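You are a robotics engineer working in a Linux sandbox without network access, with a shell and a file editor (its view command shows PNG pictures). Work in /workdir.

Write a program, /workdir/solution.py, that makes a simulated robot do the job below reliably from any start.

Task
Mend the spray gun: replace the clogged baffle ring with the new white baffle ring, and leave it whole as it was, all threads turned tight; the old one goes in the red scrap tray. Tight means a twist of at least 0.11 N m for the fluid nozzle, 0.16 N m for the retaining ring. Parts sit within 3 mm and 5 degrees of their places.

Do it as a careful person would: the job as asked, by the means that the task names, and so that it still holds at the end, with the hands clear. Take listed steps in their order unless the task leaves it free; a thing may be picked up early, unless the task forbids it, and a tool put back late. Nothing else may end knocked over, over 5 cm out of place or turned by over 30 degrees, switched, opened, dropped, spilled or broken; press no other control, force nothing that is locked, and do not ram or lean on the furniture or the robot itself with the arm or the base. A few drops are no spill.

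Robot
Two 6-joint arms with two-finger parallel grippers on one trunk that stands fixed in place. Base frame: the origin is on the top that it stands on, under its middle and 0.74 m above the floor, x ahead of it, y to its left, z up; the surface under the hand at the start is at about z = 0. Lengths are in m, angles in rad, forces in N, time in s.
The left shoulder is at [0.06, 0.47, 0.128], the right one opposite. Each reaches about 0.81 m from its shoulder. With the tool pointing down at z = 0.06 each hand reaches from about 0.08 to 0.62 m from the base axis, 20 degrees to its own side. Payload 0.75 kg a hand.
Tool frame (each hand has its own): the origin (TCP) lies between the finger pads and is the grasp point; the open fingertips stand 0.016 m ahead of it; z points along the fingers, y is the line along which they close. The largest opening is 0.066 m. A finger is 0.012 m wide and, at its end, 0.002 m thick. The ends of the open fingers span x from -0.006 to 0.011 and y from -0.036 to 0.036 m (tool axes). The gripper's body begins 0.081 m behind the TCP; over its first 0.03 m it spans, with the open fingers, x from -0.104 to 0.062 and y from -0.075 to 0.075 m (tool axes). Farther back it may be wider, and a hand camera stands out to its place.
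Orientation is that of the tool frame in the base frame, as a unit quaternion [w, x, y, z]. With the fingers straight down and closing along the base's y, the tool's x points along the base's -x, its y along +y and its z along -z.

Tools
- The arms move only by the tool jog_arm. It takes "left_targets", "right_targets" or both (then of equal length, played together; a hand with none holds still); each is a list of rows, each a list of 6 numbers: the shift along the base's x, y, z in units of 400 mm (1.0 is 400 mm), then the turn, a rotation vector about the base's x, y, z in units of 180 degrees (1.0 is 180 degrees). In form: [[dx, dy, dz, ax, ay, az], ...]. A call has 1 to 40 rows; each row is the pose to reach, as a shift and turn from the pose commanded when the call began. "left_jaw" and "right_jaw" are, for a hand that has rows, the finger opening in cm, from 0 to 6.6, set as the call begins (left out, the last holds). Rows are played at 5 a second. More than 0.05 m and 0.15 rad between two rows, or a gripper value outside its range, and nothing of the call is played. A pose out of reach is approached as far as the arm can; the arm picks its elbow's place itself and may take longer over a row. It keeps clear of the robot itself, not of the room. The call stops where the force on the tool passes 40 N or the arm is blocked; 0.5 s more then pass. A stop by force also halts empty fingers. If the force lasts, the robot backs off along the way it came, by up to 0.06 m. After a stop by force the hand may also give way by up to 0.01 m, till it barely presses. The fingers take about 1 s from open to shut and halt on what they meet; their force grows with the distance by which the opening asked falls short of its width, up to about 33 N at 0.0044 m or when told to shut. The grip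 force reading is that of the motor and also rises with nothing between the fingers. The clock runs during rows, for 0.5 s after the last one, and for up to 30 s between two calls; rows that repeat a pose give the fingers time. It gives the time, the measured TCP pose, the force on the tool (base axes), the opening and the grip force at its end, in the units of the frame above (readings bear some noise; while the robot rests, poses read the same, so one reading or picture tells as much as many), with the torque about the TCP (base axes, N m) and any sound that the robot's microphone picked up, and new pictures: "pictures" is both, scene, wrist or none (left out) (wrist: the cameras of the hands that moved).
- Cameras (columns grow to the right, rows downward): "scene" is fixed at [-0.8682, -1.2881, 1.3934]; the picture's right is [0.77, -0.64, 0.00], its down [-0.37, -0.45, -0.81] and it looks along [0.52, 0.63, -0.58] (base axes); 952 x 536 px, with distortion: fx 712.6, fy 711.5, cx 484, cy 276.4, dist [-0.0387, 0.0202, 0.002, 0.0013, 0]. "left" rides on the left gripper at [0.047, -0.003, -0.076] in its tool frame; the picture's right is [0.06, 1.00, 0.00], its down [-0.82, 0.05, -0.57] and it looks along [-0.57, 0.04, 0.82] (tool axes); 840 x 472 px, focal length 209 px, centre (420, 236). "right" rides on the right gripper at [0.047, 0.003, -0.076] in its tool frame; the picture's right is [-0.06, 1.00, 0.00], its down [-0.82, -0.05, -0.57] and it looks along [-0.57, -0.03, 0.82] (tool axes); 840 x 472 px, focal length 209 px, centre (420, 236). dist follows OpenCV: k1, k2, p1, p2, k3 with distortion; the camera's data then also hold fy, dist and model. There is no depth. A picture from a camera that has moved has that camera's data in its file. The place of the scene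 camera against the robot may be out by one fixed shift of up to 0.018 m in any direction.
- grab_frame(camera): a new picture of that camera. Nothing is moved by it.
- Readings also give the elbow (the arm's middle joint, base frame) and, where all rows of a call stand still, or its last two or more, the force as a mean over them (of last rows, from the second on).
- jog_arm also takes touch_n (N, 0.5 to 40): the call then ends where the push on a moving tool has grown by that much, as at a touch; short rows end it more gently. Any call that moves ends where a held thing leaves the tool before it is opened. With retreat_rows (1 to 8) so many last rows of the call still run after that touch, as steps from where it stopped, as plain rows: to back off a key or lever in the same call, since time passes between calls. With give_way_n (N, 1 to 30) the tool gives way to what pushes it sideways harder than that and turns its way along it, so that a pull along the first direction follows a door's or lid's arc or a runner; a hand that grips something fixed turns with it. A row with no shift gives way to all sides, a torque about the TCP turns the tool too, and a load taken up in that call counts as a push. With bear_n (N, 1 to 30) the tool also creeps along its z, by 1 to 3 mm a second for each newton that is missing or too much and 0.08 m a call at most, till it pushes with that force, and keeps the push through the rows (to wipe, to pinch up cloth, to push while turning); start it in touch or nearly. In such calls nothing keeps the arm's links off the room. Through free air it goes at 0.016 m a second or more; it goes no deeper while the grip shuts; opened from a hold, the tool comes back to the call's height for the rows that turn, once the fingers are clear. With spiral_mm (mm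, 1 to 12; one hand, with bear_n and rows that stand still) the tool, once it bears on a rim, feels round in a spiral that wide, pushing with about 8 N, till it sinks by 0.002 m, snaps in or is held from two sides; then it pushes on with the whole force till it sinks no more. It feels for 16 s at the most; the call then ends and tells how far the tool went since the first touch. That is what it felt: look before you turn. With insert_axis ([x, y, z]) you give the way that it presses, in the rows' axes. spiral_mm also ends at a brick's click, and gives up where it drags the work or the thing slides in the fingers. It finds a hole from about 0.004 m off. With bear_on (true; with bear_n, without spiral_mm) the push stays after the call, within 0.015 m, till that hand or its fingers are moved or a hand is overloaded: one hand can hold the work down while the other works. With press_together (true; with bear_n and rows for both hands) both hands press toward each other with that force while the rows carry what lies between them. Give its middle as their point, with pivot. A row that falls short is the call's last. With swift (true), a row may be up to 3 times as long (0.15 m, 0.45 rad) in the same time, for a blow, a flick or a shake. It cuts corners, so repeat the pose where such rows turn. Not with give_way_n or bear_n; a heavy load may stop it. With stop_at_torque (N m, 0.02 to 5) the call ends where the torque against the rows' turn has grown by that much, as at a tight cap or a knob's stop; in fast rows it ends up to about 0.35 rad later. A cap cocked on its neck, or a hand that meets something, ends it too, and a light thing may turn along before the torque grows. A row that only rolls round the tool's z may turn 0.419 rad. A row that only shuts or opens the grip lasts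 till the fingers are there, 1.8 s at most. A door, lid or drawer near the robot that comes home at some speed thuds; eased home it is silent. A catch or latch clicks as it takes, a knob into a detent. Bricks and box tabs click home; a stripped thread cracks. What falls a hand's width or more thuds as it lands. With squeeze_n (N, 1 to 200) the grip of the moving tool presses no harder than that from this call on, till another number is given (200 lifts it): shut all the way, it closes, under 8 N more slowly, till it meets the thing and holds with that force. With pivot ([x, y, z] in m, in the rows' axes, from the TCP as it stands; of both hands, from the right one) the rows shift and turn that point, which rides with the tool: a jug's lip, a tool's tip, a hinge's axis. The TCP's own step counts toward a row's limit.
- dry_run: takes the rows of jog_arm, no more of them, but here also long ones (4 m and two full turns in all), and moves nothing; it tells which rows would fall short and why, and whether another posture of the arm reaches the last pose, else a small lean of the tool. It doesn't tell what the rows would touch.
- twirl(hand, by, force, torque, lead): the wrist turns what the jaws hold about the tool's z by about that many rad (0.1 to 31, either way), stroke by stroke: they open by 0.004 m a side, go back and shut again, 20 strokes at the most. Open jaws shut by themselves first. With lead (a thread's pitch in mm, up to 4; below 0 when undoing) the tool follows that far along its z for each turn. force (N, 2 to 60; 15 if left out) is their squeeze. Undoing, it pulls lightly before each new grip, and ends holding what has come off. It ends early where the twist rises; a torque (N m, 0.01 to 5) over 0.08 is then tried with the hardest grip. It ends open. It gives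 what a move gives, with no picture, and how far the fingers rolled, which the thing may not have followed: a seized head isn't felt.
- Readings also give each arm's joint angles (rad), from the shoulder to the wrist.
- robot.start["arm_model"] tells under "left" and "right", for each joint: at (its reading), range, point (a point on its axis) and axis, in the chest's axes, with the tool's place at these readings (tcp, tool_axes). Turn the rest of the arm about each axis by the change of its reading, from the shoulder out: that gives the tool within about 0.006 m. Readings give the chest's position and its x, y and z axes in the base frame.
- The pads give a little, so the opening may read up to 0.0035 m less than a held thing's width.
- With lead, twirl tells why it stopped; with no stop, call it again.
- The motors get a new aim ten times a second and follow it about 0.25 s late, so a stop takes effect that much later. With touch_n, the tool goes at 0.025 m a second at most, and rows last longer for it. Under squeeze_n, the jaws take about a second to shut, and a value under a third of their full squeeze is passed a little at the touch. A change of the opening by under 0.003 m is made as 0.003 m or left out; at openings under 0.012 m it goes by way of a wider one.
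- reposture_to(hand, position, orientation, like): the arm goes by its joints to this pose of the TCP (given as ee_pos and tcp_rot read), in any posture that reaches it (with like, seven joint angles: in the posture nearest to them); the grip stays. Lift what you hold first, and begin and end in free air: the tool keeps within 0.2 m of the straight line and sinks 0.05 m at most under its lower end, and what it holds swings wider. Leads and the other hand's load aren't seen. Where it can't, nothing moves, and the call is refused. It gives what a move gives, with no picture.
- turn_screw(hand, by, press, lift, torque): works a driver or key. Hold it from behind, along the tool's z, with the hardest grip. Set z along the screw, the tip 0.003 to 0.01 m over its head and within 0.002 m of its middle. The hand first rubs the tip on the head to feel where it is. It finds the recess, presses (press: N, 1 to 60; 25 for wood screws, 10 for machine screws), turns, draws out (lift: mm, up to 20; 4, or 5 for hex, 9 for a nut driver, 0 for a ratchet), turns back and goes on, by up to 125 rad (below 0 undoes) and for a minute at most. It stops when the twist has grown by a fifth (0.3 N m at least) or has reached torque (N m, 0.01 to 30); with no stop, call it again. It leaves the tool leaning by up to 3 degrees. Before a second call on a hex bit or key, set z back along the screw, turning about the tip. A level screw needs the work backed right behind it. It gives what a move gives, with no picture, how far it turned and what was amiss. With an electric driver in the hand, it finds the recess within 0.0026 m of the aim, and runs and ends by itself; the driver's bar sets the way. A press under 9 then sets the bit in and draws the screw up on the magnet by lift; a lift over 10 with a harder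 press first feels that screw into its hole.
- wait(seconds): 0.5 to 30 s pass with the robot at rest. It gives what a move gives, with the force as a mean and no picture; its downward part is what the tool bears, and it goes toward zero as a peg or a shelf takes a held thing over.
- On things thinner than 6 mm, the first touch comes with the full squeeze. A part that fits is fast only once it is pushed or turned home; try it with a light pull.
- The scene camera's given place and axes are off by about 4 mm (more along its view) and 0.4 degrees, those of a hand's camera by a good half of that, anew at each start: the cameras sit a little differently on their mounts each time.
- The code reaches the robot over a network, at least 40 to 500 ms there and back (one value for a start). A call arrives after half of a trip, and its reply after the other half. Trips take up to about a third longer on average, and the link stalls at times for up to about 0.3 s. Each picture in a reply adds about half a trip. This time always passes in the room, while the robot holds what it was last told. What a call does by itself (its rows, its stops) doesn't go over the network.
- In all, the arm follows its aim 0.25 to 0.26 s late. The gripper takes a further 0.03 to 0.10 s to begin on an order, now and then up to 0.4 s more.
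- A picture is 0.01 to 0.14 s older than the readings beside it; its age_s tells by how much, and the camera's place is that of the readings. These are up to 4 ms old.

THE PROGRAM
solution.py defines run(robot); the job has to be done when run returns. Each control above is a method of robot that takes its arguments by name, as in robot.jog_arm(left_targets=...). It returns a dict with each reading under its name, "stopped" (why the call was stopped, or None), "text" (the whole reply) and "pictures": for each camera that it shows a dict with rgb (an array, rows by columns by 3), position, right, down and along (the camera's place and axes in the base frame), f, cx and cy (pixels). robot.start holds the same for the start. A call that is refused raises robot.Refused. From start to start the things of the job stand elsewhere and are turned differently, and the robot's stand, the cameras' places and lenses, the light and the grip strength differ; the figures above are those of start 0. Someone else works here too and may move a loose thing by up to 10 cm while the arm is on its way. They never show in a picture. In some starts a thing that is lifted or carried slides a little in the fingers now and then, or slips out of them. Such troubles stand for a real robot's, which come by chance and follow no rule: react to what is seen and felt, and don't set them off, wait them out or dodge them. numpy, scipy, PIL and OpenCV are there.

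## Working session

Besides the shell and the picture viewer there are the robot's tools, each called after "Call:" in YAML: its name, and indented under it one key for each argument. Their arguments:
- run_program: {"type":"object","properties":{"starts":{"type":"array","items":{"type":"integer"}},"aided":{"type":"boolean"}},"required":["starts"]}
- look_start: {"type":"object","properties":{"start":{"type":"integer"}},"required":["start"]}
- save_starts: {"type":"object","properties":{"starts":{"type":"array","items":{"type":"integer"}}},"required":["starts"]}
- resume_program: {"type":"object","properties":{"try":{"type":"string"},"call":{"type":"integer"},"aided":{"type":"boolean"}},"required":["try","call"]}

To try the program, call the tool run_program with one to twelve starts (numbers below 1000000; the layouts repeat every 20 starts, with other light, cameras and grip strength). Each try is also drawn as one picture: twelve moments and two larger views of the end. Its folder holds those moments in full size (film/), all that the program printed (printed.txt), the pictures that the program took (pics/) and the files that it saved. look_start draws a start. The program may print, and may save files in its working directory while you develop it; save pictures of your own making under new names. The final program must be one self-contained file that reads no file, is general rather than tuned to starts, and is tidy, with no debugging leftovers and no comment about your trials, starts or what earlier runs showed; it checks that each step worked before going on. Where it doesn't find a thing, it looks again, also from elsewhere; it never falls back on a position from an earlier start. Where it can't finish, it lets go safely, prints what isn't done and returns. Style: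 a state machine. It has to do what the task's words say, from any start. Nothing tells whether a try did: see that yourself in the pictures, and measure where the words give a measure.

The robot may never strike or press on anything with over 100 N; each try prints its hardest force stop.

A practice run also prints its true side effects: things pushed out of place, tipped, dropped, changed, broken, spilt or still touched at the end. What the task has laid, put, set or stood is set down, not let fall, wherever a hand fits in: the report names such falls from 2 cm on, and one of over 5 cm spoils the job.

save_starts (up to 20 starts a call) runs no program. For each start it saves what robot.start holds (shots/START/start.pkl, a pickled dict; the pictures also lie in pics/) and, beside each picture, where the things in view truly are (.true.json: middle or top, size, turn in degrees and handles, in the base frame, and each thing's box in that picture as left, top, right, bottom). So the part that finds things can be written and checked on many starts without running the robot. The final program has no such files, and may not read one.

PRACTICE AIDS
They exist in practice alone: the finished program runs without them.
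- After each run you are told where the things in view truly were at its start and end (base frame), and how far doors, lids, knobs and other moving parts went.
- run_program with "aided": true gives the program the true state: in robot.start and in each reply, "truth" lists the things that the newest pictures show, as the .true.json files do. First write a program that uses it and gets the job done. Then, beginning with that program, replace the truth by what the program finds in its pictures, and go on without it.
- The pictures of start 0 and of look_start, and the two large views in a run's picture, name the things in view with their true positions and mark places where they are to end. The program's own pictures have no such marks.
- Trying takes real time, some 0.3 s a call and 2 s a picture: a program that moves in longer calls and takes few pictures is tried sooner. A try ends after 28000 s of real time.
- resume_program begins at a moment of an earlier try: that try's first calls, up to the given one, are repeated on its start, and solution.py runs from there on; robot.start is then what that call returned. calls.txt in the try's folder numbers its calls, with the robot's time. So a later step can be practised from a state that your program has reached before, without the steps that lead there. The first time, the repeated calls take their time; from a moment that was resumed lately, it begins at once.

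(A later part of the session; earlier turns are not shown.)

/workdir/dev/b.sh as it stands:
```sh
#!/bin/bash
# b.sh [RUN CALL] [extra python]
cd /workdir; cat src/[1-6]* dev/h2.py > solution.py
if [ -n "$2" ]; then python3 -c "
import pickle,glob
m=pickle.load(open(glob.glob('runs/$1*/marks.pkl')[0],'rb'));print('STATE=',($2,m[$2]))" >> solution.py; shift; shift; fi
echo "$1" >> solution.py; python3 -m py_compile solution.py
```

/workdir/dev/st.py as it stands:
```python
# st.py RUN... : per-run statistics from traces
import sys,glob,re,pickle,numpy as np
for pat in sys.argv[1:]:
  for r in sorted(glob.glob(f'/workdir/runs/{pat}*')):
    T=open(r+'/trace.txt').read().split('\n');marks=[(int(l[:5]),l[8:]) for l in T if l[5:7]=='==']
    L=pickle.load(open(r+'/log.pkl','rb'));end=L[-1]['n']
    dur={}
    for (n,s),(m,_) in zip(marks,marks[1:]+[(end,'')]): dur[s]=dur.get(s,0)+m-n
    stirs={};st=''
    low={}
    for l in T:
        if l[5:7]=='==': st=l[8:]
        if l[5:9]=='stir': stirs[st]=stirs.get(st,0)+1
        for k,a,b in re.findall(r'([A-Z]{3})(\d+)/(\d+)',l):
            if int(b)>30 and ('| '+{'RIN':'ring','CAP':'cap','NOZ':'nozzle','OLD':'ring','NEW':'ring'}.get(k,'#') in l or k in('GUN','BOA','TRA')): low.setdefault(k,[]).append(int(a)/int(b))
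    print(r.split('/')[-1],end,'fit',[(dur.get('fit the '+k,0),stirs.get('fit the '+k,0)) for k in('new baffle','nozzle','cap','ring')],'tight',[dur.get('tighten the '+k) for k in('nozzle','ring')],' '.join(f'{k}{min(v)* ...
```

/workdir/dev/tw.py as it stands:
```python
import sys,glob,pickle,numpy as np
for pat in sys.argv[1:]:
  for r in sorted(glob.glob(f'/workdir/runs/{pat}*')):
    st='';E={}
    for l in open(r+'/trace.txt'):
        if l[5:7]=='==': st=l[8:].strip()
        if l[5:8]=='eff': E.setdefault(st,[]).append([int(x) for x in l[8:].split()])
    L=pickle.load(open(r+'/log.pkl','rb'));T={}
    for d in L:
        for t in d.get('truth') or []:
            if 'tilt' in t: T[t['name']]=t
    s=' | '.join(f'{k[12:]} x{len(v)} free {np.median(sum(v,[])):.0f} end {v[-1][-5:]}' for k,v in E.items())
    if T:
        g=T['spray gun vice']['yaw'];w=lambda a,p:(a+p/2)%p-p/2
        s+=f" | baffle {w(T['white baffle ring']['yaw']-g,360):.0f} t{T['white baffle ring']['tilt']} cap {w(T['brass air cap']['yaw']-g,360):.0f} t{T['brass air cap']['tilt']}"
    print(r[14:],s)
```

Call:
run_program:
  starts: [120,221,343,465,587,608,730,851]

```text
start 120: the program ran to its end; ended at 1456 s after 1025 calls; force stops 0; side effects: none; picture: runs/041_start120/film.png
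truly, at the start (base frame, m): spray gun vice middle [0.284, -0.025, 0.083], turned -116.0 degrees; white baffle ring middle [0.305, -0.216, 0.019], turned -106.0 degrees; brass air cap middle [0.266, -0.078, 0.173], turned -116.0 degrees; fluid nozzle middle [0.266, -0.078, 0.167], turned -116.0 degrees; retaining ring middle [0.266, -0.078, 0.149], turned -116.0 degrees; red scrap tray inside top [0.231, 0.232, 0.004], turned -95.0 degrees; gun parts board middle [0.266, -0.283, 0.011], turned -106.0 degrees; red scrap tray middle [0.231, 0.232, 0.014], turned -95.0 degrees; spray gun leaflet middle [0.531, -0.085, 0.133], turned -92.0 degrees
truly, at the end (base frame, m): spray gun vice middle [0.283, -0.026, 0.083], turned -116.0 degrees; brass air cap middle [0.265, -0.078, 0.172], turned -116.0 degrees; retaining ring middle [0.265, -0.078, 0.149], turned -67.0 degrees; clogged baffle ring middle [0.231, 0.233, 0.009], turned -71.0 degrees; red scrap tray inside top [0.231, 0.232, 0.004], turned -95.0 degrees; gun parts board middle [0.266, -0.282, 0.011], turned -106.0 degrees; red scrap tray middle [0.231, 0.232, 0.014], turned -95.0 degrees; first print browser page middle [0.312, -0.742, 0.553], turned to -44.0 degrees (shut -55.0, open 55.0)
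truly, parts that move: first print browser page turns from -55 (shut) to 55 (open) degrees: -44 at the start, -44 to -44 on the way, -44 at the end
The spray gun is mended.

start 221: the program ran to its end; ended at 1845 s after 1207 calls; force stops 0; side effects: none; picture: runs/041_start221/film.png
truly, at the start (base frame, m): spray gun vice middle [0.201, 0.043, 0.083], turned -73.0 degrees; white baffle ring middle [0.169, -0.203, 0.019], turned -58.0 degrees; brass air cap middle [0.223, -0.007, 0.173], turned -73.0 degrees; fluid nozzle middle [0.223, -0.007, 0.167], turned -73.0 degrees; retaining ring middle [0.223, -0.007, 0.149], turned -73.0 degrees; red scrap tray inside top [0.134, 0.256, 0.004], turned -113.0 degrees; spray gun leaflet middle [0.419, -0.069, 0.133], turned -91.0 degrees; red scrap tray middle [0.134, 0.256, 0.014], turned -113.0 degrees; gun parts board middle [0.192, -0.277, 0.011], turned -58.0 degrees
truly, at the end (base frame, m): spray gun vice middle [0.201, 0.042, 0.083], turned -74.0 degrees; brass air cap middle [0.223, -0.009, 0.172], turned -76.0 degrees; retaining ring middle [0.222, -0.009, 0.149], turned -17.0 degrees; clogged baffle ring middle [0.135, 0.256, 0.009], turned 76.0 degrees; red scrap tray inside top [0.134, 0.256, 0.004], turned -113.0 degrees; gun parts board middle [0.192, -0.277, 0.011], turned -58.0 degrees; red scrap tray middle [0.134, 0.256, 0.014], turned -113.0 degrees; first print browser page middle [0.212, -0.742, 0.553], turned to -44.0 degrees (shut -55.0, open 55.0); spray gun leaflet middle [0.419, -0.069, 0.133], turned -91.0 degrees
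truly, parts that move: first print browser page turns from -55 (shut) to 55 (open) degrees: -44 at the start, -44 to -44 on the way, -44 at the end
Setback: the fluid nozzle is not where it was
The spray gun is mended.

start 343: the program ran to its end; ended at 1822 s after 1157 calls; force stops 0; side effects: none; picture: runs/041_start343/film.png
truly, at the start (base frame, m): spray gun vice middle [0.232, 0.079, 0.083], turned -111.0 degrees; white baffle ring middle [0.255, -0.174, 0.019], turned -81.0 degrees; brass air cap middle [0.218, 0.025, 0.173], turned -111.0 degrees; fluid nozzle middle [0.218, 0.025, 0.167], turned -111.0 degrees; retaining ring middle [0.218, 0.025, 0.149], turned -111.0 degrees; red scrap tray inside top [0.219, 0.304, 0.004], turned -120.0 degrees; spray gun leaflet middle [0.483, -0.053, 0.133], turned -82.0 degrees; red scrap tray middle [0.219, 0.304, 0.014], turned -120.0 degrees; gun parts board middle [0.247, -0.251, 0.011], turned -81.0 degrees
truly, at the end (base frame, m): spray gun vice middle [0.231, 0.079, 0.083], turned -112.0 degrees; brass air cap middle [0.216, 0.026, 0.172], turned -111.0 degrees; retaining ring middle [0.216, 0.026, 0.149], turned 153.0 degrees; clogged baffle ring middle [0.217, 0.304, 0.009], turned 52.0 degrees; red scrap tray inside top [0.219, 0.304, 0.004], turned -120.0 degrees; red scrap tray middle [0.219, 0.304, 0.014], turned -120.0 degrees; gun parts board middle [0.247, -0.251, 0.011], turned -81.0 degrees; first print browser page middle [0.313, -0.692, 0.553], turned to -44.0 degrees (shut -55.0, open 55.0); second print browser page middle [0.296, -0.757, 0.553], turned to -36.0 degrees (shut -55.0, open 55.0)
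truly, parts that move: first print browser page turns from -55 (shut) to 55 (open) degrees: -44 at the start, -44 to -44 on the way, -44 at the end; second print browser page turns from -55 (shut) to 55 (open) degrees: -36 at the start, -36 to -36 on the way, -36 at the end
Setback: the right arm cannot reach [0.215 0.033 0.234]
Setback: the right arm was stopped: stopped in row 12 (right hand): the held thing left the tool; the commanded pose is now the measured one
Setback: the fingers did not shut on the retaining ring
The spray gun is mended.

start 465: the program ran to its end; ended at 1809 s after 1126 calls; force stops 0; side effects: none; picture: runs/041_start465/film.png
truly, at the start (base frame, m): spray gun vice middle [0.175, 0.022, 0.083], turned -115.0 degrees; white baffle ring middle [0.316, -0.168, 0.019], turned -87.0 degrees; brass air cap middle [0.158, -0.031, 0.173], turned -115.0 degrees; retaining ring middle [0.158, -0.031, 0.149], turned -115.0 degrees; red scrap tray inside top [0.27, 0.254, 0.004], turned -110.0 degrees; gun parts board middle [0.301, -0.244, 0.011], turned -87.0 degrees; red scrap tray middle [0.27, 0.254, 0.014], turned -110.0 degrees; spray gun leaflet middle [0.584, 0.062, 0.133], turned -92.0 degrees
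truly, at the end (base frame, m): spray gun vice middle [0.175, 0.022, 0.083], turned -115.0 degrees; brass air cap middle [0.158, -0.031, 0.172], turned -116.0 degrees; retaining ring middle [0.158, -0.031, 0.149], turned -72.0 degrees; clogged baffle ring middle [0.271, 0.254, 0.009], turned -100.0 degrees; red scrap tray inside top [0.27, 0.254, 0.004], turned -110.0 degrees; red scrap tray middle [0.27, 0.254, 0.014], turned -110.0 degrees; gun parts board middle [0.301, -0.244, 0.011], turned -86.0 degrees; first print browser page middle [0.363, -0.692, 0.553], turned to -44.0 degrees (shut -55.0, open 55.0); second print browser page middle [0.346, -0.757, 0.553], turned to -36.0 degrees (shut -55.0, open 55.0)
truly, parts that move: first print browser page turns from -55 (shut) to 55 (open) degrees: -44 at the start, -44 to -44 on the way, -44 at the end; second print browser page turns from -55 (shut) to 55 (open) degrees: -36 at the start, -36 to -36 on the way, -36 at the end
The spray gun is mended.

start 587: the program ran to its end; ended at 1455 s after 1019 calls; force stops 0; side effects: none; picture: runs/041_start587/film.png
truly, at the start (base frame, m): spray gun vice middle [0.175, -0.03, 0.083], turned -126.0 degrees; white baffle ring middle [0.25, -0.2, 0.019], turned -87.0 degrees; brass air cap middle [0.148, -0.079, 0.173], turned -126.0 degrees; retaining ring middle [0.148, -0.079, 0.149], turned -126.0 degrees; red scrap tray inside top [0.172, 0.266, 0.004], turned -116.0 degrees; spray gun leaflet middle [0.458, -0.135, 0.133], turned -86.0 degrees; gun parts board middle [0.233, -0.276, 0.011], turned -87.0 degrees; red scrap tray middle [0.172, 0.266, 0.014], turned -116.0 degrees
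truly, at the end (base frame, m): spray gun vice middle [0.174, -0.03, 0.083], turned -126.0 degrees; brass air cap middle [0.148, -0.079, 0.172], turned -125.0 degrees; retaining ring middle [0.148, -0.079, 0.149], turned 91.0 degrees; clogged baffle ring middle [0.172, 0.265, 0.009], turned 99.0 degrees; red scrap tray inside top [0.172, 0.266, 0.004], turned -116.0 degrees; gun parts board middle [0.233, -0.276, 0.011], turned -87.0 degrees; red scrap tray middle [0.172, 0.266, 0.014], turned -116.0 degrees; spray gun leaflet middle [0.458, -0.135, 0.133], turned -86.0 degrees; first print browser page middle [0.262, -0.742, 0.553], turned to -44.0 degrees (shut -55.0, open 55.0)
truly, parts that move: first print browser page turns from -55 (shut) to 55 (open) degrees: -44 at the start, -44 to -44 on the way, -44 at the end
The spray gun is mended.

start 608: the program ran to its end; ended at 1556 s after 983 calls; force stops 0; side effects: none; picture: runs/041_start608/film.png
truly, at the start (base frame, m): spray gun vice middle [0.234, -0.01, 0.083], turned -106.0 degrees; white baffle ring middle [0.236, -0.205, 0.019], turned -74.0 degrees; brass air cap middle [0.226, -0.065, 0.173], turned -106.0 degrees; fluid nozzle middle [0.226, -0.065, 0.167], turned -106.0 degrees; retaining ring middle [0.226, -0.065, 0.149], turned -106.0 degrees; red scrap tray inside top [0.224, 0.24, 0.004], turned -82.0 degrees; spray gun leaflet middle [0.461, -0.146, 0.133], turned -96.0 degrees; gun parts board middle [0.237, -0.282, 0.011], turned -74.0 degrees; red scrap tray middle [0.224, 0.24, 0.014], turned -82.0 degrees
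truly, at the end (base frame, m): spray gun vice middle [0.234, -0.011, 0.083], turned -107.0 degrees; brass air cap middle [0.225, -0.065, 0.172], turned -107.0 degrees; retaining ring middle [0.225, -0.065, 0.149], turned -74.0 degrees; clogged baffle ring middle [0.225, 0.24, 0.009], turned 118.0 degrees; red scrap tray inside top [0.224, 0.24, 0.004], turned -82.0 degrees; gun parts board middle [0.237, -0.282, 0.011], turned -74.0 degrees; red scrap tray middle [0.224, 0.24, 0.014], turned -82.0 degrees; spray gun leaflet middle [0.461, -0.146, 0.133], turned -96.0 degrees
The spray gun is mended.

start 730: the program ran to its end; ended at 1540 s after 1002 calls; force stops 0; side effects: none; picture: runs/041_start730/film.png
truly, at the start (base frame, m): spray gun vice middle [0.248, -0.093, 0.083], turned -106.0 degrees; white baffle ring middle [0.22, -0.262, 0.019], turned -73.0 degrees; brass air cap middle [0.239, -0.148, 0.173], turned -106.0 degrees; fluid nozzle middle [0.239, -0.148, 0.167], turned -106.0 degrees; retaining ring middle [0.239, -0.148, 0.149], turned -106.0 degrees; red scrap tray inside top [0.261, 0.216, 0.004], turned -70.0 degrees; gun parts board middle [0.222, -0.339, 0.011], turned -73.0 degrees; spray gun leaflet middle [0.46, -0.124, 0.133], turned -87.0 degrees; red scrap tray middle [0.261, 0.216, 0.014], turned -70.0 degrees
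truly, at the end (base frame, m): spray gun vice middle [0.248, -0.093, 0.083], turned -106.0 degrees; brass air cap middle [0.239, -0.147, 0.172], turned -106.0 degrees; retaining ring middle [0.239, -0.148, 0.149], turned 130.0 degrees; clogged baffle ring middle [0.26, 0.215, 0.009], turned -44.0 degrees; red scrap tray inside top [0.261, 0.216, 0.004], turned -70.0 degrees; gun parts board middle [0.223, -0.339, 0.011], turned -73.0 degrees; red scrap tray middle [0.261, 0.216, 0.014], turned -70.0 degrees; spray gun leaflet middle [0.46, -0.124, 0.133], turned -87.0 degrees
The spray gun is mended.

start 851: the program ran to its end; ended at 2864 s after 1794 calls; force stops 0; side effects: none; picture: runs/041_start851/film.png
truly, at the start (base frame, m): spray gun vice middle [0.264, 0.028, 0.083], turned -89.0 degrees; white baffle ring middle [0.315, -0.162, 0.019], turned -96.0 degrees; brass air cap middle [0.272, -0.027, 0.173], turned -89.0 degrees; fluid nozzle middle [0.272, -0.027, 0.167], turned -89.0 degrees; retaining ring middle [0.272, -0.027, 0.149], turned -89.0 degrees; red scrap tray inside top [0.303, 0.315, 0.004], turned -112.0 degrees; gun parts board middle [0.288, -0.235, 0.011], turned -96.0 degrees; spray gun leaflet middle [0.529, -0.114, 0.133], turned -103.0 degrees; red scrap tray middle [0.303, 0.315, 0.014], turned -112.0 degrees
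truly, at the end (base frame, m): spray gun vice middle [0.264, 0.027, 0.083], turned -90.0 degrees; brass air cap middle [0.271, -0.027, 0.173], turned -87.0 degrees; retaining ring middle [0.271, -0.028, 0.149], turned -37.0 degrees; clogged baffle ring middle [0.303, 0.315, 0.009], turned 75.0 degrees; red scrap tray inside top [0.303, 0.315, 0.004], turned -112.0 degrees; red scrap tray middle [0.303, 0.315, 0.014], turned -112.0 degrees; gun parts board middle [0.287, -0.235, 0.011], turned -96.0 degrees; first print browser page middle [0.363, -0.692, 0.553], turned to -44.0 degrees (shut -55.0, open 55.0); second print browser page middle [0.346, -0.757, 0.553], turned to -36.0 degrees (shut -55.0, open 55.0)
truly, parts that move: first print browser page turns from -55 (shut) to 55 (open) degrees: -44 at the start, -44 to -44 on the way, -44 at the end; second print browser page turns from -55 (shut) to 55 (open) degrees: -36 at the start, -36 to -36 on the way, -36 at the end
Setback: the retaining ring does not go onto the gun
Setback: the retaining ring is not where it was
Setback: the retaining ring does not go onto the gun
The spray gun is mended.
```

```bash
cd /workdir; cp solution.py good_041.py; cp -r src src_041; ls runs/041_start851 runs/041_start851/film; ls runs/041_start851/pics | wc -l; head -5 runs/041_start851/calls.txt; cat runs/041_start851/printed.txt
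```

```text
runs/041_start851:
calls.txt
film
film.png
pics
printed.txt
solution.py

runs/041_start851/film:
00_0s.png
01_50s.png
02_154s.png
03_260s.png
04_401s.png
05_623s.png
06_952s.png
07_1180s.png
08_1460s.png
09_1796s.png
10_2456s.png
11_2864s.png
888
1 0.9 s reposture_to
2 2.8 s jog_arm
3 3.8 s reposture_to
4 5.8 s jog_arm
5 6.0 s grab_frame
Setback: the retaining ring does not go onto the gun
Setback: the retaining ring is not where it was
Setback: the retaining ring does not go onto the gun
The spray gun is mended.
```

View /workdir/runs/041_start851/film.png

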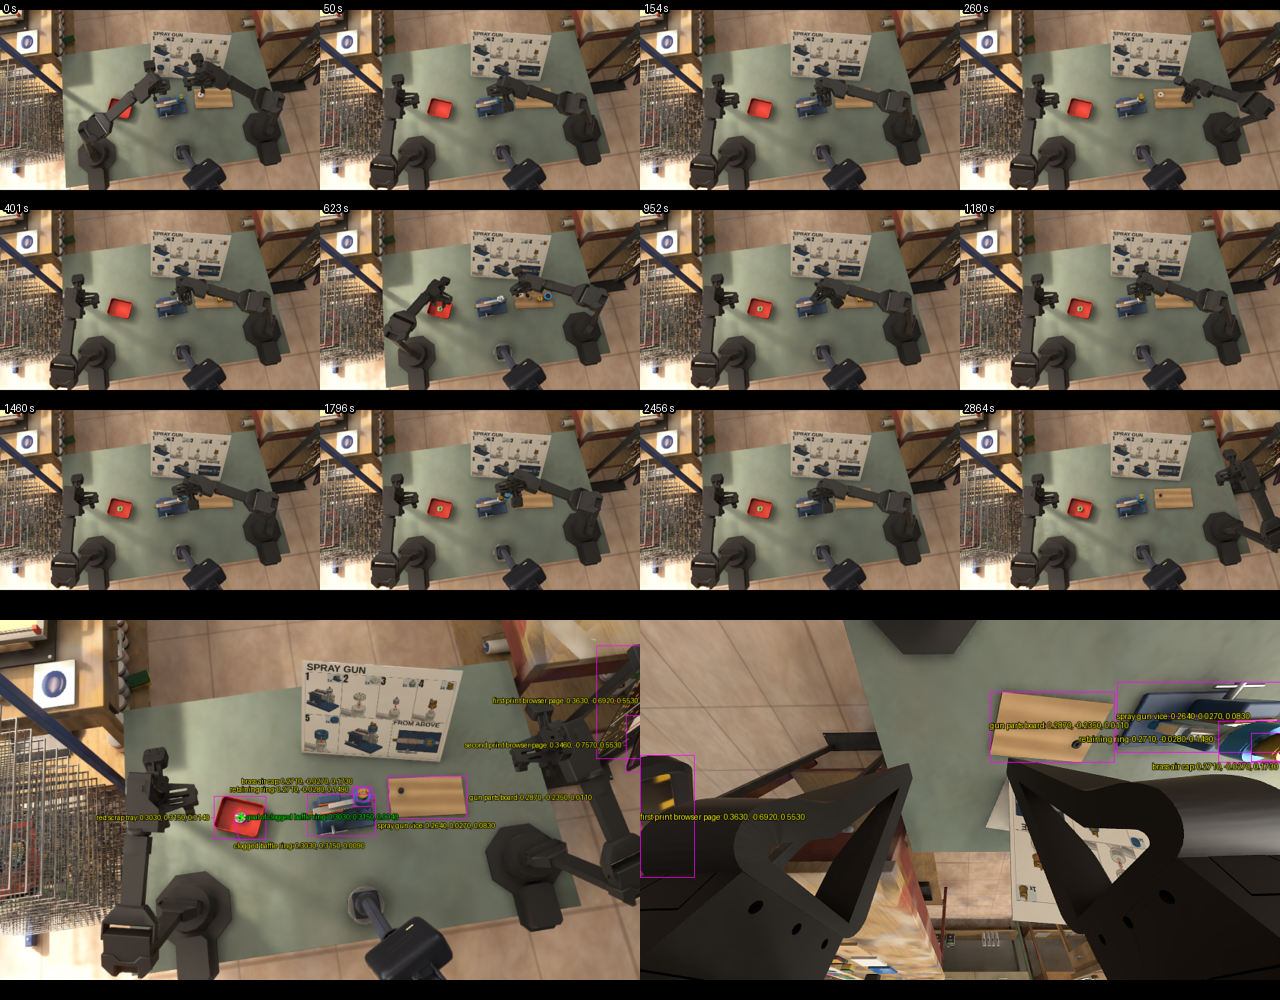

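```bash
cd /workdir; bash dev/b.sh 'TROUBLES=8' 2>&1; tail -2 solution.py
```

```text
        _print('\n'.join(x[:200] if 'File' not in x else x for x in NOTES[:4]+NOTES[4:][-4:]));_print('END',job.dev_state,REC.n,'cpu %.0f'%(_time.process_time()-t0))
TROUBLES=8
```

Call:
run_program:
  starts: [851,343,221]
  aided: true

```text
start 851: the program ran to its end; ended at 1609 s after 1048 calls; force stops 0; side effects: none; picture: runs/042_start851/film.png
truly, at the start (base frame, m): spray gun vice middle [0.264, 0.028, 0.083], turned -89.0 degrees; white baffle ring middle [0.315, -0.162, 0.019], turned -96.0 degrees; brass air cap middle [0.272, -0.027, 0.173], turned -89.0 degrees; fluid nozzle middle [0.272, -0.027, 0.167], turned -89.0 degrees; retaining ring middle [0.272, -0.027, 0.149], turned -89.0 degrees; red scrap tray inside top [0.303, 0.315, 0.004], turned -112.0 degrees; gun parts board middle [0.288, -0.235, 0.011], turned -96.0 degrees; spray gun leaflet middle [0.529, -0.114, 0.133], turned -103.0 degrees; red scrap tray middle [0.303, 0.315, 0.014], turned -112.0 degrees
truly, at the end (base frame, m): spray gun vice middle [0.264, 0.027, 0.083], turned -89.0 degrees; brass air cap middle [0.272, -0.028, 0.172], turned -91.0 degrees; retaining ring middle [0.272, -0.028, 0.149], turned -31.0 degrees; clogged baffle ring middle [0.302, 0.315, 0.009], turned 75.0 degrees; red scrap tray inside top [0.303, 0.315, 0.004], turned -112.0 degrees; red scrap tray middle [0.303, 0.315, 0.014], turned -112.0 degrees; gun parts board middle [0.288, -0.235, 0.011], turned -96.0 degrees; first print browser page middle [0.363, -0.692, 0.553], turned to -44.0 degrees (shut -55.0, open 55.0); second print browser page middle [0.346, -0.757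, 0.553], turned to -36.0 degrees (shut -55.0, open 55.0)
truly, parts that move: first print browser page turns from -55 (shut) to 55 (open) degrees: -44 at the start, -44 to -44 on the way, -44 at the end; second print browser page turns from -55 (shut) to 55 (open) degrees: -36 at the start, -36 to -36 on the way, -36 at the end
1048 The spray gun is mended.
END clear the hands 1048 cpu 50

start 343: the program ran to its end; ended at 2344 s after 1582 calls; force stops 0; side effects: none; picture: runs/042_start343/film.png
truly, at the start (base frame, m): spray gun vice middle [0.232, 0.079, 0.083], turned -111.0 degrees; white baffle ring middle [0.255, -0.174, 0.019], turned -81.0 degrees; brass air cap middle [0.218, 0.025, 0.173], turned -111.0 degrees; fluid nozzle middle [0.218, 0.025, 0.167], turned -111.0 degrees; retaining ring middle [0.218, 0.025, 0.149], turned -111.0 degrees; red scrap tray inside top [0.219, 0.304, 0.004], turned -120.0 degrees; spray gun leaflet middle [0.483, -0.053, 0.133], turned -82.0 degrees; red scrap tray middle [0.219, 0.304, 0.014], turned -120.0 degrees; gun parts board middle [0.247, -0.251, 0.011], turned -81.0 degrees
truly, at the end (base frame, m): spray gun vice middle [0.231, 0.078, 0.083], turned -111.0 degrees; brass air cap middle [0.218, 0.024, 0.172], turned -112.0 degrees; retaining ring middle [0.218, 0.024, 0.149], turned 80.0 degrees; clogged baffle ring middle [0.218, 0.303, 0.009], turned 46.0 degrees; red scrap tray inside top [0.219, 0.304, 0.004], turned -120.0 degrees; red scrap tray middle [0.219, 0.304, 0.014], turned -120.0 degrees; gun parts board middle [0.247, -0.251, 0.011], turned -81.0 degrees; first print browser page middle [0.313, -0.692, 0.553], turned to -44.0 degrees (shut -55.0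, open 55.0); second print browser page middle [0.296, -0.757, 0.553], turned to -36.0 degrees (shut -55.0, open 55.0)
truly, parts that move: first print browser page turns from -55 (shut) to 55 (open) degrees: -44 at the start, -44 to -44 on the way, -44 at the end; second print browser page turns from -55 (shut) to 55 (open) degrees: -36 at the start, -36 to -36 on the way, -36 at the end
1582 The spray gun is mended.
END clear the hands 1582 cpu 72

start 221: the program ran to its end; ended at 1755 s after 1200 calls; force stops 0; side effects: none; picture: runs/042_start221/film.png
truly, at the start (base frame, m): spray gun vice middle [0.201, 0.043, 0.083], turned -73.0 degrees; white baffle ring middle [0.169, -0.203, 0.019], turned -58.0 degrees; brass air cap middle [0.223, -0.007, 0.173], turned -73.0 degrees; fluid nozzle middle [0.223, -0.007, 0.167], turned -73.0 degrees; retaining ring middle [0.223, -0.007, 0.149], turned -73.0 degrees; red scrap tray inside top [0.134, 0.256, 0.004], turned -113.0 degrees; spray gun leaflet middle [0.419, -0.069, 0.133], turned -91.0 degrees; red scrap tray middle [0.134, 0.256, 0.014], turned -113.0 degrees; gun parts board middle [0.192, -0.277, 0.011], turned -58.0 degrees
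truly, at the end (base frame, m): spray gun vice middle [0.201, 0.043, 0.083], turned -73.0 degrees; brass air cap middle [0.224, -0.008, 0.172], turned -74.0 degrees; retaining ring middle [0.223, -0.008, 0.149], turned -12.0 degrees; clogged baffle ring middle [0.133, 0.256, 0.009], turned 76.0 degrees; red scrap tray inside top [0.134, 0.256, 0.004], turned -113.0 degrees; gun parts board middle [0.192, -0.277, 0.011], turned -58.0 degrees; red scrap tray middle [0.134, 0.256, 0.014], turned -113.0 degrees; first print browser page middle [0.212, -0.742, 0.553], turned to -44.0 degrees (shut -55.0, open 55.0); spray gun leaflet middle [0.419, -0.069, 0.133], turned -91.0 degrees
truly, parts that move: first print browser page turns from -55 (shut) to 55 (open) degrees: -44 at the start, -44 to -44 on the way, -44 at the end
1200 The spray gun is mended.
END clear the hands 1200 cpu 55
```

```bash
cd /workdir; python3 dev/st.py 042; python3 dev/tw.py 042; grep '==' runs/042_start343/trace.txt | tr '\n' ';'; echo; grep '==' runs/042_start221/trace.txt | tr '\n' ';'; cat runs/041_start851/pics/100_right.json 2>/dev/null | head -c 600; ls runs/041_start851/pics | tail -3
```

```text
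042_start221 1200 fit [(95, 12), (72, 3), (78, 5), (73, 4)] tight [205, 341] BOA92 CAP67 GUN51 NEW97 NOZ44 OLD83 RIN50 TRA90
042_start343 1582 fit [(52, 0), (58, 2), (52, 1), (361, 48)] tight [194, 483] BOA94 CAP71 GUN53 NEW99 NOZ53 OLD77 RIN57 TRA90
042_start851 1048 fit [(53, 0), (67, 0), (64, 0), (74, 1)] tight [193, 269] BOA94 CAP71 GUN45 NEW98 NOZ42 OLD89 RIN52 TRA88
042_start221 nozzle x4 free 6 end [7, 17, 22, 23, 29] | ring x4 free 12 end [26, 26, 30, 32, 35] | baffle 0 t0 cap -1 t0
042_start343 nozzle x4 free 6 end [18, 20, 22, 29, 30] | ring x4 free 13 end [24, 27, 30, 34, 33] | baffle 0 t0 cap -1 t0
042_start851 nozzle x4 free 4 end [12, 15, 20, 25, 23] | ring x4 free 10 end [23, 25, 28, 33, 35] | baffle 0 t0 cap -2 t0
   0 == find the things;  26 == unscrew the ring;  95 == take off the ring; 138 == take off the cap; 176 == unscrew the nozzle; 259 == take off the nozzle; 303 == scrap the old baffle; 347 == fit the new baffle; 399 == align the new baffle; 400 == fit the nozzle; 458 == tighten the nozzle; 652 == fit the cap; 704 == fit the ring;1065 == align the cap;1087 == tighten the ring;1570 == check the cap;1573 == check the tray;1578 == clear the hands;
   0 == find the things;  26 == unscrew the ring;  92 == take off the ring; 138 == take off the cap; 183 == unscrew the nozzle; 240 == take off the nozzle; 284 == scrap the old baffle; 322 == fit the new baffle; 417 == align the new baffle; 418 == fit the nozzle; 490 == tighten the nozzle; 695 == fit the cap; 773 == fit the ring; 846 == align the cap; 847 == tighten the ring;1188 == check the cap;1191 == check the tray;1196 == clear the hands;987_right.png
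989_right.json
989_right.png
```

```bash
cd /workdir; awk '$1>=680 && $1<=830' runs/042_start343/trace.txt | cut -c1-230 | sed 's/ \+/ /g' | head -90
```

```text
 682 r look3 rel[ 2.8 -3.7 223.2] h-137 GUN53/67 NEW1/3 | held[ -1.9 -1.7 195.7] tl[1.1 0.7] in[ 1.1 -0.1 28. ] 81/101 y0.0 true [217. 27.] z197 y-110 t1
 684 r look3 rel[ 4.2 -2.6 213.2] h-137 GUN52/71 | held[ 0.1 -0.4 185.5] tl[-0. 0.4] in[ 0.9 -0.1 28. ] 81/101 y0.2 true [217. 25.] z187 y-110 t1
 686 r look3 rel[ 4.8 -2.3 208.7] h-137 GUN53/70 | held[ 0.7 -0.1 181.2] tl[-0.1 0.3] in[ 1.1 -0.1 27.9] 82/101 y0.1 true [217. 25.] z182 y-110 t1
 688 r look3 rel[ 3.9 -3. 205.9] h-137 GUN51/70 | held[ -0.1 -0.8 178.2] tl[-0.4 0.5] in[ 1.1 -0.1 28. ] 79/101 y0.2 true [217. 26.] z179 y-110 t1
 690 r look3 rel[ 5.7 -1.6 202.1] h-137 GUN49/71 NEW1/1 | held[ 2.1 0.6 174.3] tl[-1.1 0.3] in[ 0.9 -0.1 28.1] 81/101 y0.0 true [218. 24.] z175 y-110 t2
 692 r look3 rel[ 3.9 -2.7 198. ] h-137 GUN50/68 | held[ 0.2 -0.6 170.2] tl[-0.8 0.4] in[ 0.9 -0.1 28.1] 80/101 y0.3 true [217. 26.] z171 y-110 t1
 694 r look3 rel[ 4.3 -1.5 197.5] h-138 GUN50/70 | held[ 0.5 0.8 169.8] tl[-0.8 0.2] in[ 1. -0.1 28. ] 78/101 y-0.4 true [218. 25.] z170 y-111 t2
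 694 stir 1.0
 696 r look3 rel[ 3.8 -1.8 194.8] h-137 GUN51/70 | held[ -0.2 0.6 167. ] tl[-0.2 -0.1] in[ 1. -0.1 28.1] 78/101 y0.5 true [218. 26.] z168 y-110 t1
 698 r look3 rel[ 3.8 -2.1 189.9] h-138 GUN47/70 | held[ -0.1 0.1 162.1] tl[-0.5 0.3] in[ 1. -0.1 28.1] 83/101 y0.1 true [218. 26.] z163 y-111 t1
 700 r look3 rel[ 4.7 -1.5 185.1] h-138 GUN49/70 | held[ 1. 0.7 157.3] tl[-0.8 0.2] in[ 1. -0.1 28.1] 79/101 y0.2 true [218. 24.] z158 y-111 t1
 702 r look3 rel[ 4.7 -1.8 180.9] h-138 GUN47/69 | held[ 1.2 0.3 153. ] tl[-1.2 0.6] in[ 0.9 -0.1 28.1] 82/101 y-0.3 true [218. 25.] z154 y-111 t2
 704 r look8 True rel[ 4.1 -2.7 181.3] h-138 GUN47/68 NOZ14/16 CAP98/116 | cap[ 0.2 0.1 153.1] y0.7 true [218. 25.] z154 y-111 t0
 704 == fit the ring
 708 r sight parts board True [ 241.6 -251.5] -76 err[0.1 0.6 0. 0. 0. 0.2] rel[ 78.6 11.4 201.7] h45 
 711 r look16 True rel[80.7 9. 89. ] h45 BOA52/54 RIN96/96 | ring[82.5 2.6 7.7] true [ 262. -332.] z8 y-70 t0
 715 r look8 True rel[79.8 7.2 50.7] h45 BOA47/48 RIN96/96 | ring[82.5 2.7 7.8] true [ 262. -332.] z8 y-70 t0
 717 r look8 True rel[80.1 7.1 39. ] h45 BOA44/45 RIN96/96 | ring[82.5 2.4 8. ] true [ 262. -332.] z8 y-70 t0
 722 r look8 True rel[78.5 8.2 28. ] h45 BOA41/42 RIN95/95 | ring[82.4 2.6 8. ] true [ 262. -332.] z8 y-70 t0
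 724 grip retaining ring 45.1
 730 r sight spray gun True [213.3 29.4] -106 err[ 0.2 1.2 0. 0. 0. -2.9] rel[ 12.6 -33.2 231.8] h-179 | held[ 10.5 -27.1 211.8] tl[0. 0.5] in[ 0.5 -0.1 21. ] 60/84 true [187. 23.] z213 y67 t1
 731 r look16 rel[ 14.6 -33.7 232. ] h-179 GUN54/79 NOZ8/8 CAP52/57 | held[ 12.3 -27.6 212. ] tl[0.6 0.3] in[ 0.5 -0.1 21. ] 62/84 true [187. 23.] z213 y67 t1
 735 r look8 rel[ 12.8 -37.8 221.2] h-179 GUN47/76 NOZ16/16 CAP69/78 | held[ 10.9 -32. 201.1] tl[-0.6 1.2] in[ 0.4 -0.1 21. ] 61/84 true [184. 26.] z202 y67 t0
 737 r look3 rel[ 1.2 -8.2 224. ] h-178 GUN39/58 NOZ6/16 CAP25/80 | held[ -1. -2.2 204. ] tl[0.2 0.5] in[ 0.4 -0.1 21. ] 68/83 true [216. 29.] z204 y67 t1
 740 r look3 rel[ 1.2 -6.4 215.4] h-179 GUN39/55 NOZ11/16 CAP32/82 | held[ -0.8 0.1 195.7] tl[-0.3 -0.7] in[ 0.7 -0.1 20.9] 67/83 true [218. 27.] z195 y66 t2
 744 r look3 rel[ 0.8 -6.8 213.7] h-180 GUN38/55 NOZ16/16 CAP42/82 | held[ -1.1 -0.2 194. ] tl[-0.5 -0.9] in[ 0.7 -0.1 20.9] 65/83 true [218. 26.] z194 y66 t1
 749 r look3 rel[ 1.3 -5.9 213. ] h-180 GUN37/53 NOZ16/16 CAP45/83 | held[ -0.5 0.5 193.1] tl[-0.7 -0.4] in[ 0.5 -0.1 21. ] 65/83 true [218. 25.] z193 y66 t1
 757 r look3 rel[ 3. -6.2 210.1] h-180 GUN37/52 NOZ16/16 CAP51/81 | held[ 1.2 0.3 190.3] tl[-0.9 -0.5] in[ 0.6 -0.1 20.9] 68/84 true [217. 24.] z190 y66 t1
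 759 r look3 rel[ 2.8 -6.7 208.7] h-180 GUN39/52 NOZ16/16 CAP58/80 | held[ 1.1 -0.3 188.8] tl[-0.8 -0.5] in[ 0.6 -0.1 20.9] 68/83 true [217. 24.] z189 y66 t1
 759 stir 1.0
 761 r look3 rel[ 2. -5.7 208.1] h-179 GUN38/52 NOZ16/16 CAP59/83 | held[ -0.1 0.5 188.2] tl[0.1 0. ] in[ 0.7 -0.1 20.9] 68/84 true [218. 24.] z189 y67 t1
 763 r look3 rel[ 2.3 -6.1 201.2] h-179 GUN38/51 NOZ16/16 CAP54/80 | held[ 0.3 -0. 181.2] tl[-0.2 0.3] in[ 0.6 -0.1 21. ] 68/83 true [218. 24.] z182 y67 t1
 765 r look3 rel[ 2.1 -6. 201.9] h-179 GUN39/52 NOZ16/16 CAP52/80 | held[ 0.1 0.2 182. ] tl[-0.3 0.1] in[ 0.6 -0.1 20.9] 68/83 true [218. 25.] z183 y67 t1
 765 stir 1.0
 767 r look3 rel[ 2.9 -5.5 203.1] h-179 GUN36/53 NOZ16/16 CAP51/79 | held[ 0.7 0.6 183.1] tl[0.3 0.3] in[ 0.6 -0.1 21. ] 67/83 true [218. 24.] z184 y67 t1
 769 r look3 rel[ 3.8 -6. 203.5] h-179 GUN38/51 NOZ16/16 CAP55/76 | held[ 1.7 -0. 183.4] tl[0. 0.5] in[ 0.5 -0.1 21. ] 68/83 true [217. 23.] z184 y67 t0
 769 stir 1.5
 771 r look3 rel[ 3. -5.9 201.5] h-179 GUN36/51 NOZ16/16 CAP54/78 | held[ 1. 0.3 181.5] tl[-0.1 0.1] in[ 0.6 -0.1 21. ] 68/83 true [218. 24.] z182 y67 t1
 773 r look3 rel[ 3.3 -5.8 201.4] h-179 GUN36/51 NOZ16/16 CAP58/77 | held[ 1.3 0.4 181.4] tl[-0.1 0.1] in[ 0.6 -0.1 20.9] 69/83 true [217. 23.] z182 y67 t1
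 773 stir 1.0
 775 r look3 rel[ 2.2 -6.8 198.2] h-179 GUN36/53 NOZ16/16 CAP59/78 | held[ 0.1 -0.7 178.3] tl[0.2 0.2] in[ 0.5 -0.1 21. ] 68/84 true [217. 25.] z179 y67 t1
 777 r look3 rel[ 2.8 -5.9 196.6] h-179 GUN35/50 NOZ16/16 CAP59/77 | held[ 0.7 0.3 176.6] tl[-0.2 -0.1] in[ 0.6 -0.1 21. ] 71/83 true [218. 24.] z178 y67 t1
 779 r look3 rel[ 3.1 -5.8 196.5] h-179 GUN37/50 NOZ16/16 CAP53/77 | held[ 1. 0.4 176.6] tl[ 0. -0.1] in[ 0.5 -0.1 21. ] 72/84 true [218. 24.] z178 y67 t1
 779 stir 1.0
 781 r look3 rel[ 2.2 -5.7 194.4] h-179 GUN36/50 NOZ16/16 CAP58/78 | held[ 0.1 0.4 174.4] tl[-0. 0.1] in[ 0.5 -0.1 21. ] 70/83 true [218. 24.] z175 y67 t1
 783 r look3 rel[ 2.5 -6.7 194.5] h-179 GUN38/53 NOZ16/16 CAP62/75 | held[ 0.4 -0.7 174.5] tl[0. 0.4] in[ 0.5 -0.1 21. ] 68/83 true [217. 24.] z175 y67 t0
 783 stir 1.0
 785 r look3 rel[ 2.1 -6.4 192.5] h-179 GUN36/52 NOZ16/16 CAP61/75 | held[ -0. -0.2 172.6] tl[0.1 0. ] in[ 0.6 -0.1 21. ] 69/83 true [218. 25.] z173 y67 t1
 787 r look3 rel[ 2.7 -6.3 193.3] h-179 GUN36/52 NOZ16/16 CAP62/76 | held[ 0.7 -0.1 173.3] tl[0.1 0.1] in[ 0.5 -0.1 21. ] 69/83 true [217. 24.] z174 y67 t1
 787 stir 1.0
 789 r look3 rel[ 2.2 -5.4 193. ] h-179 GUN35/50 NOZ16/16 CAP61/77 | held[ 0. 0.9 173. ] tl[ 0.2 -0.3] in[ 0.6 -0.1 21. ] 72/83 true [218. 24.] z174 y67 t1
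 791 r look3 rel[ 3.9 -5.8 192.6] h-179 GUN38/52 NOZ16/16 CAP56/77 | held[ 1.8 0.4 172.7] tl[-0.1 -0.1] in[ 0.7 -0.1 20.9] 70/83 true [217. 23.] z174 y67 t1
 791 stir 1.5
 793 r look3 rel[ 2.4 -5.4 194. ] h-179 GUN37/51 NOZ16/16 CAP56/78 | held[ 0.2 0.7 174. ] tl[0.2 0.2] in[ 0.6 -0.1 21. ] 70/83 true [218. 24.] z175 y67 t1
 795 r look3 rel[ 3.2 -6.8 193.2] h-179 GUN36/53 NOZ16/16 CAP58/74 | held[ 1.2 -0.9 173. ] tl[-0.1 0.9] in[ 0.3 -0.1 21.1] 68/83 true [217. 24.] z174 y67 t0
 795 stir 2.0
 797 r look3 rel[ 2.7 -5.6 189.2] h-179 GUN36/51 NOZ16/16 CAP67/78 | held[ 0.6 0.7 169.1] tl[ 0. -0.3] in[ 0.5 -0.1 21.1] 73/83 true [218. 24.] z170 y68 t1
 799 r look3 rel[ 2.6 -6.6 187.8] h-179 GUN38/53 NOZ16/16 CAP64/73 | held[ 0.5 -0.5 167.8] tl[-0.1 0.1] in[ 0.5 -0.1 21. ] 73/83 true [217. 24.] z169 y67 t1
 799 stir 1.0
 801 r look3 rel[ 2.8 -6.2 185.6] h-179 GUN36/54 NOZ10/16 CAP66/74 | held[ 0.7 0.1 165.7] tl[-0.2 -0.2] in[ 0.6 -0.2 20.9] 72/83 true [217. 24.] z166 y67 t1
 803 r look3 rel[ 2.8 -6.1 185.2] h-179 GUN38/53 NOZ10/16 CAP65/73 | held[ 0.7 0.2 165.3] tl[-0.1 -0.2] in[ 0.7 -0.2 20.9] 74/83 true [217. 23.] z166 y67 t1
 803 stir 1.0
 805 r look3 rel[ 2.8 -5.7 183.9] h-179 GUN35/53 NOZ6/16 CAP49/70 | held[ 0.7 0.5 164. ] tl[-0.1 -0.1] in[ 0.7 -0.2 20.9] 73/83 true [218. 23.] z165 y67 t1
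 807 r look3 rel[ 2.7 -6.1 184.1] h-180 GUN37/53 NOZ10/16 CAP59/70 | held[ 0.6 -0.1 164.1] tl[0. 0.5] in[ 0.6 -0.2 21. ] 70/83 true [217. 23.] z165 y67 t1
 807 stir 1.0
 809 r look3 rel[ 2.5 -6.3 184.1] h-180 GUN34/54 NOZ12/16 CAP58/70 | held[ 0.2 -0.1 164.1] tl[0.4 0.2] in[ 0.5 -0.1 21. ] 72/83 true [217. 24.] z164 y67 t1
 811 r look3 rel[ 2.7 -6.3 184.2] h-179 GUN38/54 NOZ10/16 CAP62/71 | held[ 0.4 -0. 164.3] tl[ 0.3 -0. ] in[ 0.6 -0.2 20.9] 74/83 true [217. 24.] z165 y67 t1
 811 stir 1.5
 813 r look3 rel[ 2.6 -5.2 184.5] h-179 GUN37/53 NOZ13/16 CAP53/74 | held[ 0.3 1.3 164.7] tl[ 0.7 -0.8] in[ 0.8 -0.2 21. ] 73/83 true [218. 23.] z165 y67 t1
 815 r look3 rel[ 2.8 -6.1 183.9] h-179 GUN38/54 NOZ9/16 CAP57/70 | held[ 0.6 0.1 164. ] tl[-0.1 0.1] in[ 0.6 -0.2 21. ] 72/83 true [218. 24.] z165 y68 t1
 815 stir 2.0
 817 r look3 rel[ 2.8 -5.9 182.3] h-179 GUN37/54 NOZ12/16 CAP51/69 | held[ 0.6 0.4 162.6] tl[ 0.1 -0.3] in[ 0.8 -0.2 20.8] 73/83 true [218. 23.] z163 y67 t1
 819 r look3 rel[ 2.8 -5.9 182.5] h-180 GUN36/54 NOZ14/16 CAP52/68 | held[ 0.6 0.5 162.8] tl[ 0.2 -0.3] in[ 0.8 -0.2 20.8] 72/83 true [218. 23.] z163 y67 t1
 819 stir 1.0
 821 r look3 rel[ 2. -5.7 183.3] h-179 GUN37/53 NOZ9/16 CAP54/71 | held[ -0.2 0.3 163.3] tl[0.4 0.3] in[ 0.6 -0.1 21. ] 72/83 true [218. 24.] z164 y67 t1
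 823 r look3 rel[ 2. -5.1 184.7] h-179 GUN37/53 NOZ15/16 CAP55/71 | held[ -0.2 1. 164.7] tl[0.3 0.3] in[ 0.5 -0.1 21. ] 72/83 true [219. 24.] z165 y68 t0
 823 stir 1.5
 825 r look3 rel[ 2.1 -6. 184.9] h-179 GUN36/53 NOZ13/16 CAP58/71 | held[ -0.1 -0.1 164.7] tl[0.1 0.6] in[ 0.4 -0.1 21.1] 73/83 true [218. 24.] z165 y68 t1
 827 r look3 rel[ 1.7 -6.4 184.7] h-179 GUN38/53 NOZ16/16 CAP63/71 | held[ -0.6 -0.3 164.8] tl[0.4 0.2] in[ 0.6 -0.1 21. ] 73/83 true [218. 25.] z165 y68 t1
 827 stir 2.0
 829 r look3 rel[ 2.5 -5.7 186.6] h-179 GUN39/53 NOZ12/16 CAP65/75 | held[ 0.2 0.5 166.6] tl[ 0.5 -0.1] in[ 0.6 -0.1 21. ] 71/83 true [218. 24.] z167 y68 t1
```

```bash
cd /workdir; cat dev/jl.py; python3 dev/jl.py 042_start343 795 850 | cut -c1-220
```

```text
# jl.py RUN n0 n1 : the moving calls
import pickle,numpy as np,sys,glob
np.set_printoptions(precision=3,suppress=True,linewidth=220)
L=pickle.load(open(glob.glob(f'/workdir/runs/{sys.argv[1]}*/log.pkl')[0],'rb'))
for d in L:
    if int(sys.argv[2])<=d['n']<=int(sys.argv[3]) and d['call']!='grab_frame' and d['call']!='start':
        s='left' if 'left_targets' in d['args'] or d['args'].get('hand')=='left' else 'right'
        r=np.array(d['args'].get(s+'_targets',[[0]*6]))
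        print(d['n'],s[0],d['call'][:3],len(r),(r[-1]*[400,400,400,180,180,180]).round(0),(np.array(d[s+'_ee_pos'])*1000).round(0),'F',np.round(d[s+'_wrist_force']),'q',np.delete(d[s+'_joint angles'],2),'g%.1f'%(d[s+'_finger_gap']*1000),(d['stopped'] or '')[:16])
796 r jog 29 [ 0.  0.  1. -0. -1.  1.] [210.  28. 191.] F [ 1.  0. -4.] q [ 1.395  0.553  0.918 -0.307  1.616 -1.796] g45.1 
798 r jog 6 [ 0.  0. -6. -0.  0. -0.] [208.  28. 190.] F [-1. -2. -2.] q [ 1.396  0.553  0.922 -0.302  1.616 -1.787] g45.1 
800 r jog 29 [-1. -1.  0.  0. -0.  0.] [208.  27. 188.] F [ 0. -1. -4.] q [ 1.396  0.548  0.941 -0.305  1.602 -1.787] g45.1 
802 r jog 6 [ 0. -0. -5. -0.  0. -1.] [208.  27. 187.] F [-1. -6. -5.] q [ 1.396  0.548  0.942 -0.304  1.6   -1.78 ] g45.1 
804 r jog 29 [-0.  0.  2.  1.  0.  0.] [209.  27. 186.] F [-2. -6. -6.] q [ 1.393  0.545  0.951 -0.3    1.592 -1.777] g45.1 
806 r jog 6 [ 0. -0. -3. -0.  0. -1.] [208.  27. 186.] F [-0. -8. -5.] q [ 1.393  0.545  0.948 -0.297  1.593 -1.768] g45.1 
808 r jog 29 [-0.  0.  3.  0. -0.  0.] [209.  28. 186.] F [-0. -6. -4.] q [ 1.396  0.541  0.956 -0.304  1.583 -1.768] g45.1 
810 r jog 6 [-0.  0. -2. -0.  0.  0.] [208.  28. 186.] F [ -1. -12.  -6.] q [ 1.396  0.541  0.956 -0.304  1.585 -1.773] g45.1 
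812 r jog 29 [ 0. -0.  2.  0.  0.  0.] [210.  27. 187.] F [-0. -7. -5.] q [ 1.393  0.541  0.955 -0.304  1.587 -1.773] g45.1 
814 r jog 6 [ 0. -1. -2. -0.  0.  0.] [209.  27. 186.] F [ 1. 11.  3.] q [ 1.395  0.543  0.955 -0.3    1.588 -1.789] g45.1 
816 r jog 29 [-1.  0.  1.  0. -0. -0.] [209.  27. 184.] F [-0. -1. -4.] q [ 1.395  0.543  0.958 -0.302  1.585 -1.773] g45.1 
818 r jog 6 [ 0. -0. -3. -0.  0. -1.] [209.  27. 184.] F [-0. -9. -5.] q [ 1.395  0.543  0.958 -0.302  1.587 -1.768] g45.1 
820 r jog 29 [-0. -0.  2.  0.  0.  0.] [210.  28. 185.] F [ 0. -1. -3.] q [ 1.391  0.546  0.949 -0.295  1.587 -1.775] g45.1 
822 r jog 6 [ 1.  1. -0. -0.  0.  0.] [210.  28. 187.] F [ 1.  0. -1.] q [ 1.391  0.546  0.944 -0.297  1.592 -1.787] g45.1 
824 r jog 29 [-1. -1.  3. -0. -0.  0.] [209.  28. 187.] F [-1. -6. -5.] q [ 1.395  0.546  0.944 -0.298  1.592 -1.785] g45.1 
826 r jog 6 [-1.  1. -1. -0.  0. -0.] [209.  29. 187.] F [1. 9. 4.] q [ 1.395  0.546  0.944 -0.298  1.59  -1.785] g45.1 
828 r jog 29 [ 0. -1.  1.  0. -0.  0.] [209.  28. 189.] F [ 3. 12.  4.] q [ 1.395  0.539  0.949 -0.302  1.59  -1.785] g45.1 
830 r jog 6 [ 0. -0.  0.  0.  0.  0.] [209.  28. 188.] F [-2. -2. -2.] q [ 1.395  0.541  0.949 -0.3    1.592 -1.785] g45.1 
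832 r jog 29 [-0. -0.  1. -0. -0. -0.] [208.  28. 187.] F [ 1. -2. -4.] q [ 1.396  0.543  0.951 -0.305  1.59  -1.778] g45.1 
834 r jog 6 [ 0.  0. -3. -0.  0. -0.] [208.  27. 190.] F [ -2. -16.  -7.] q [ 1.396  0.543  0.941 -0.305  1.602 -1.775] g45.1 
836 r jog 29 [ 0. -1.  5.  0. -0.  0.] [211.  28. 191.] F [-1. -9. -6.] q [ 1.393  0.545  0.935 -0.305  1.6   -1.787] g45.1 
838 r jog 6 [-0.  1. -0.  0.  1. -0.] [209.  28. 189.] F [ -2. -10.  -7.] q [ 1.393  0.55   0.932 -0.293  1.607 -1.787] g45.1 
840 r jog 6 [-1. -0. -3. -1.  0.  0.] [208.  28. 187.] F [1. 7. 1.] q [ 1.393  0.552  0.932 -0.293  1.609 -1.789] g45.1 
842 r jog 29 [-0. -0.  1.  1. -1.  0.] [209.  28. 186.] F [ 0.  4. -3.] q [ 1.395  0.545  0.951 -0.302  1.59  -1.778] g45.1 
844 r jog 6 [ 1.  0. -3. -0.  0. -0.] [209.  27. 184.] F [ -2. -11.  -7.] q [ 1.395  0.548  0.953 -0.302  1.592 -1.778] g45.1 
846 r jog 6 [-0. -0. -2. -0.  0. -1.] [209.  27. 183.] F [ 0. -0. -1.] q [ 1.395  0.552  0.948 -0.302  1.595 -1.766] g45.1 
848 r jog 29 [-0.  1.  2.  1.  0.  0.] [209.  28. 181.] F [-1. -7. -5.] q [ 1.393  0.546  0.962 -0.295  1.58  -1.766] g45.1 
850 r jog 6 [ 0.  0. -3. -0.  0. -0.] [209.  28. 181.] F [-1. -3. -3.] q [ 1.393  0.553  0.953 -0.295  1.587 -1.768] g45.1 
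```

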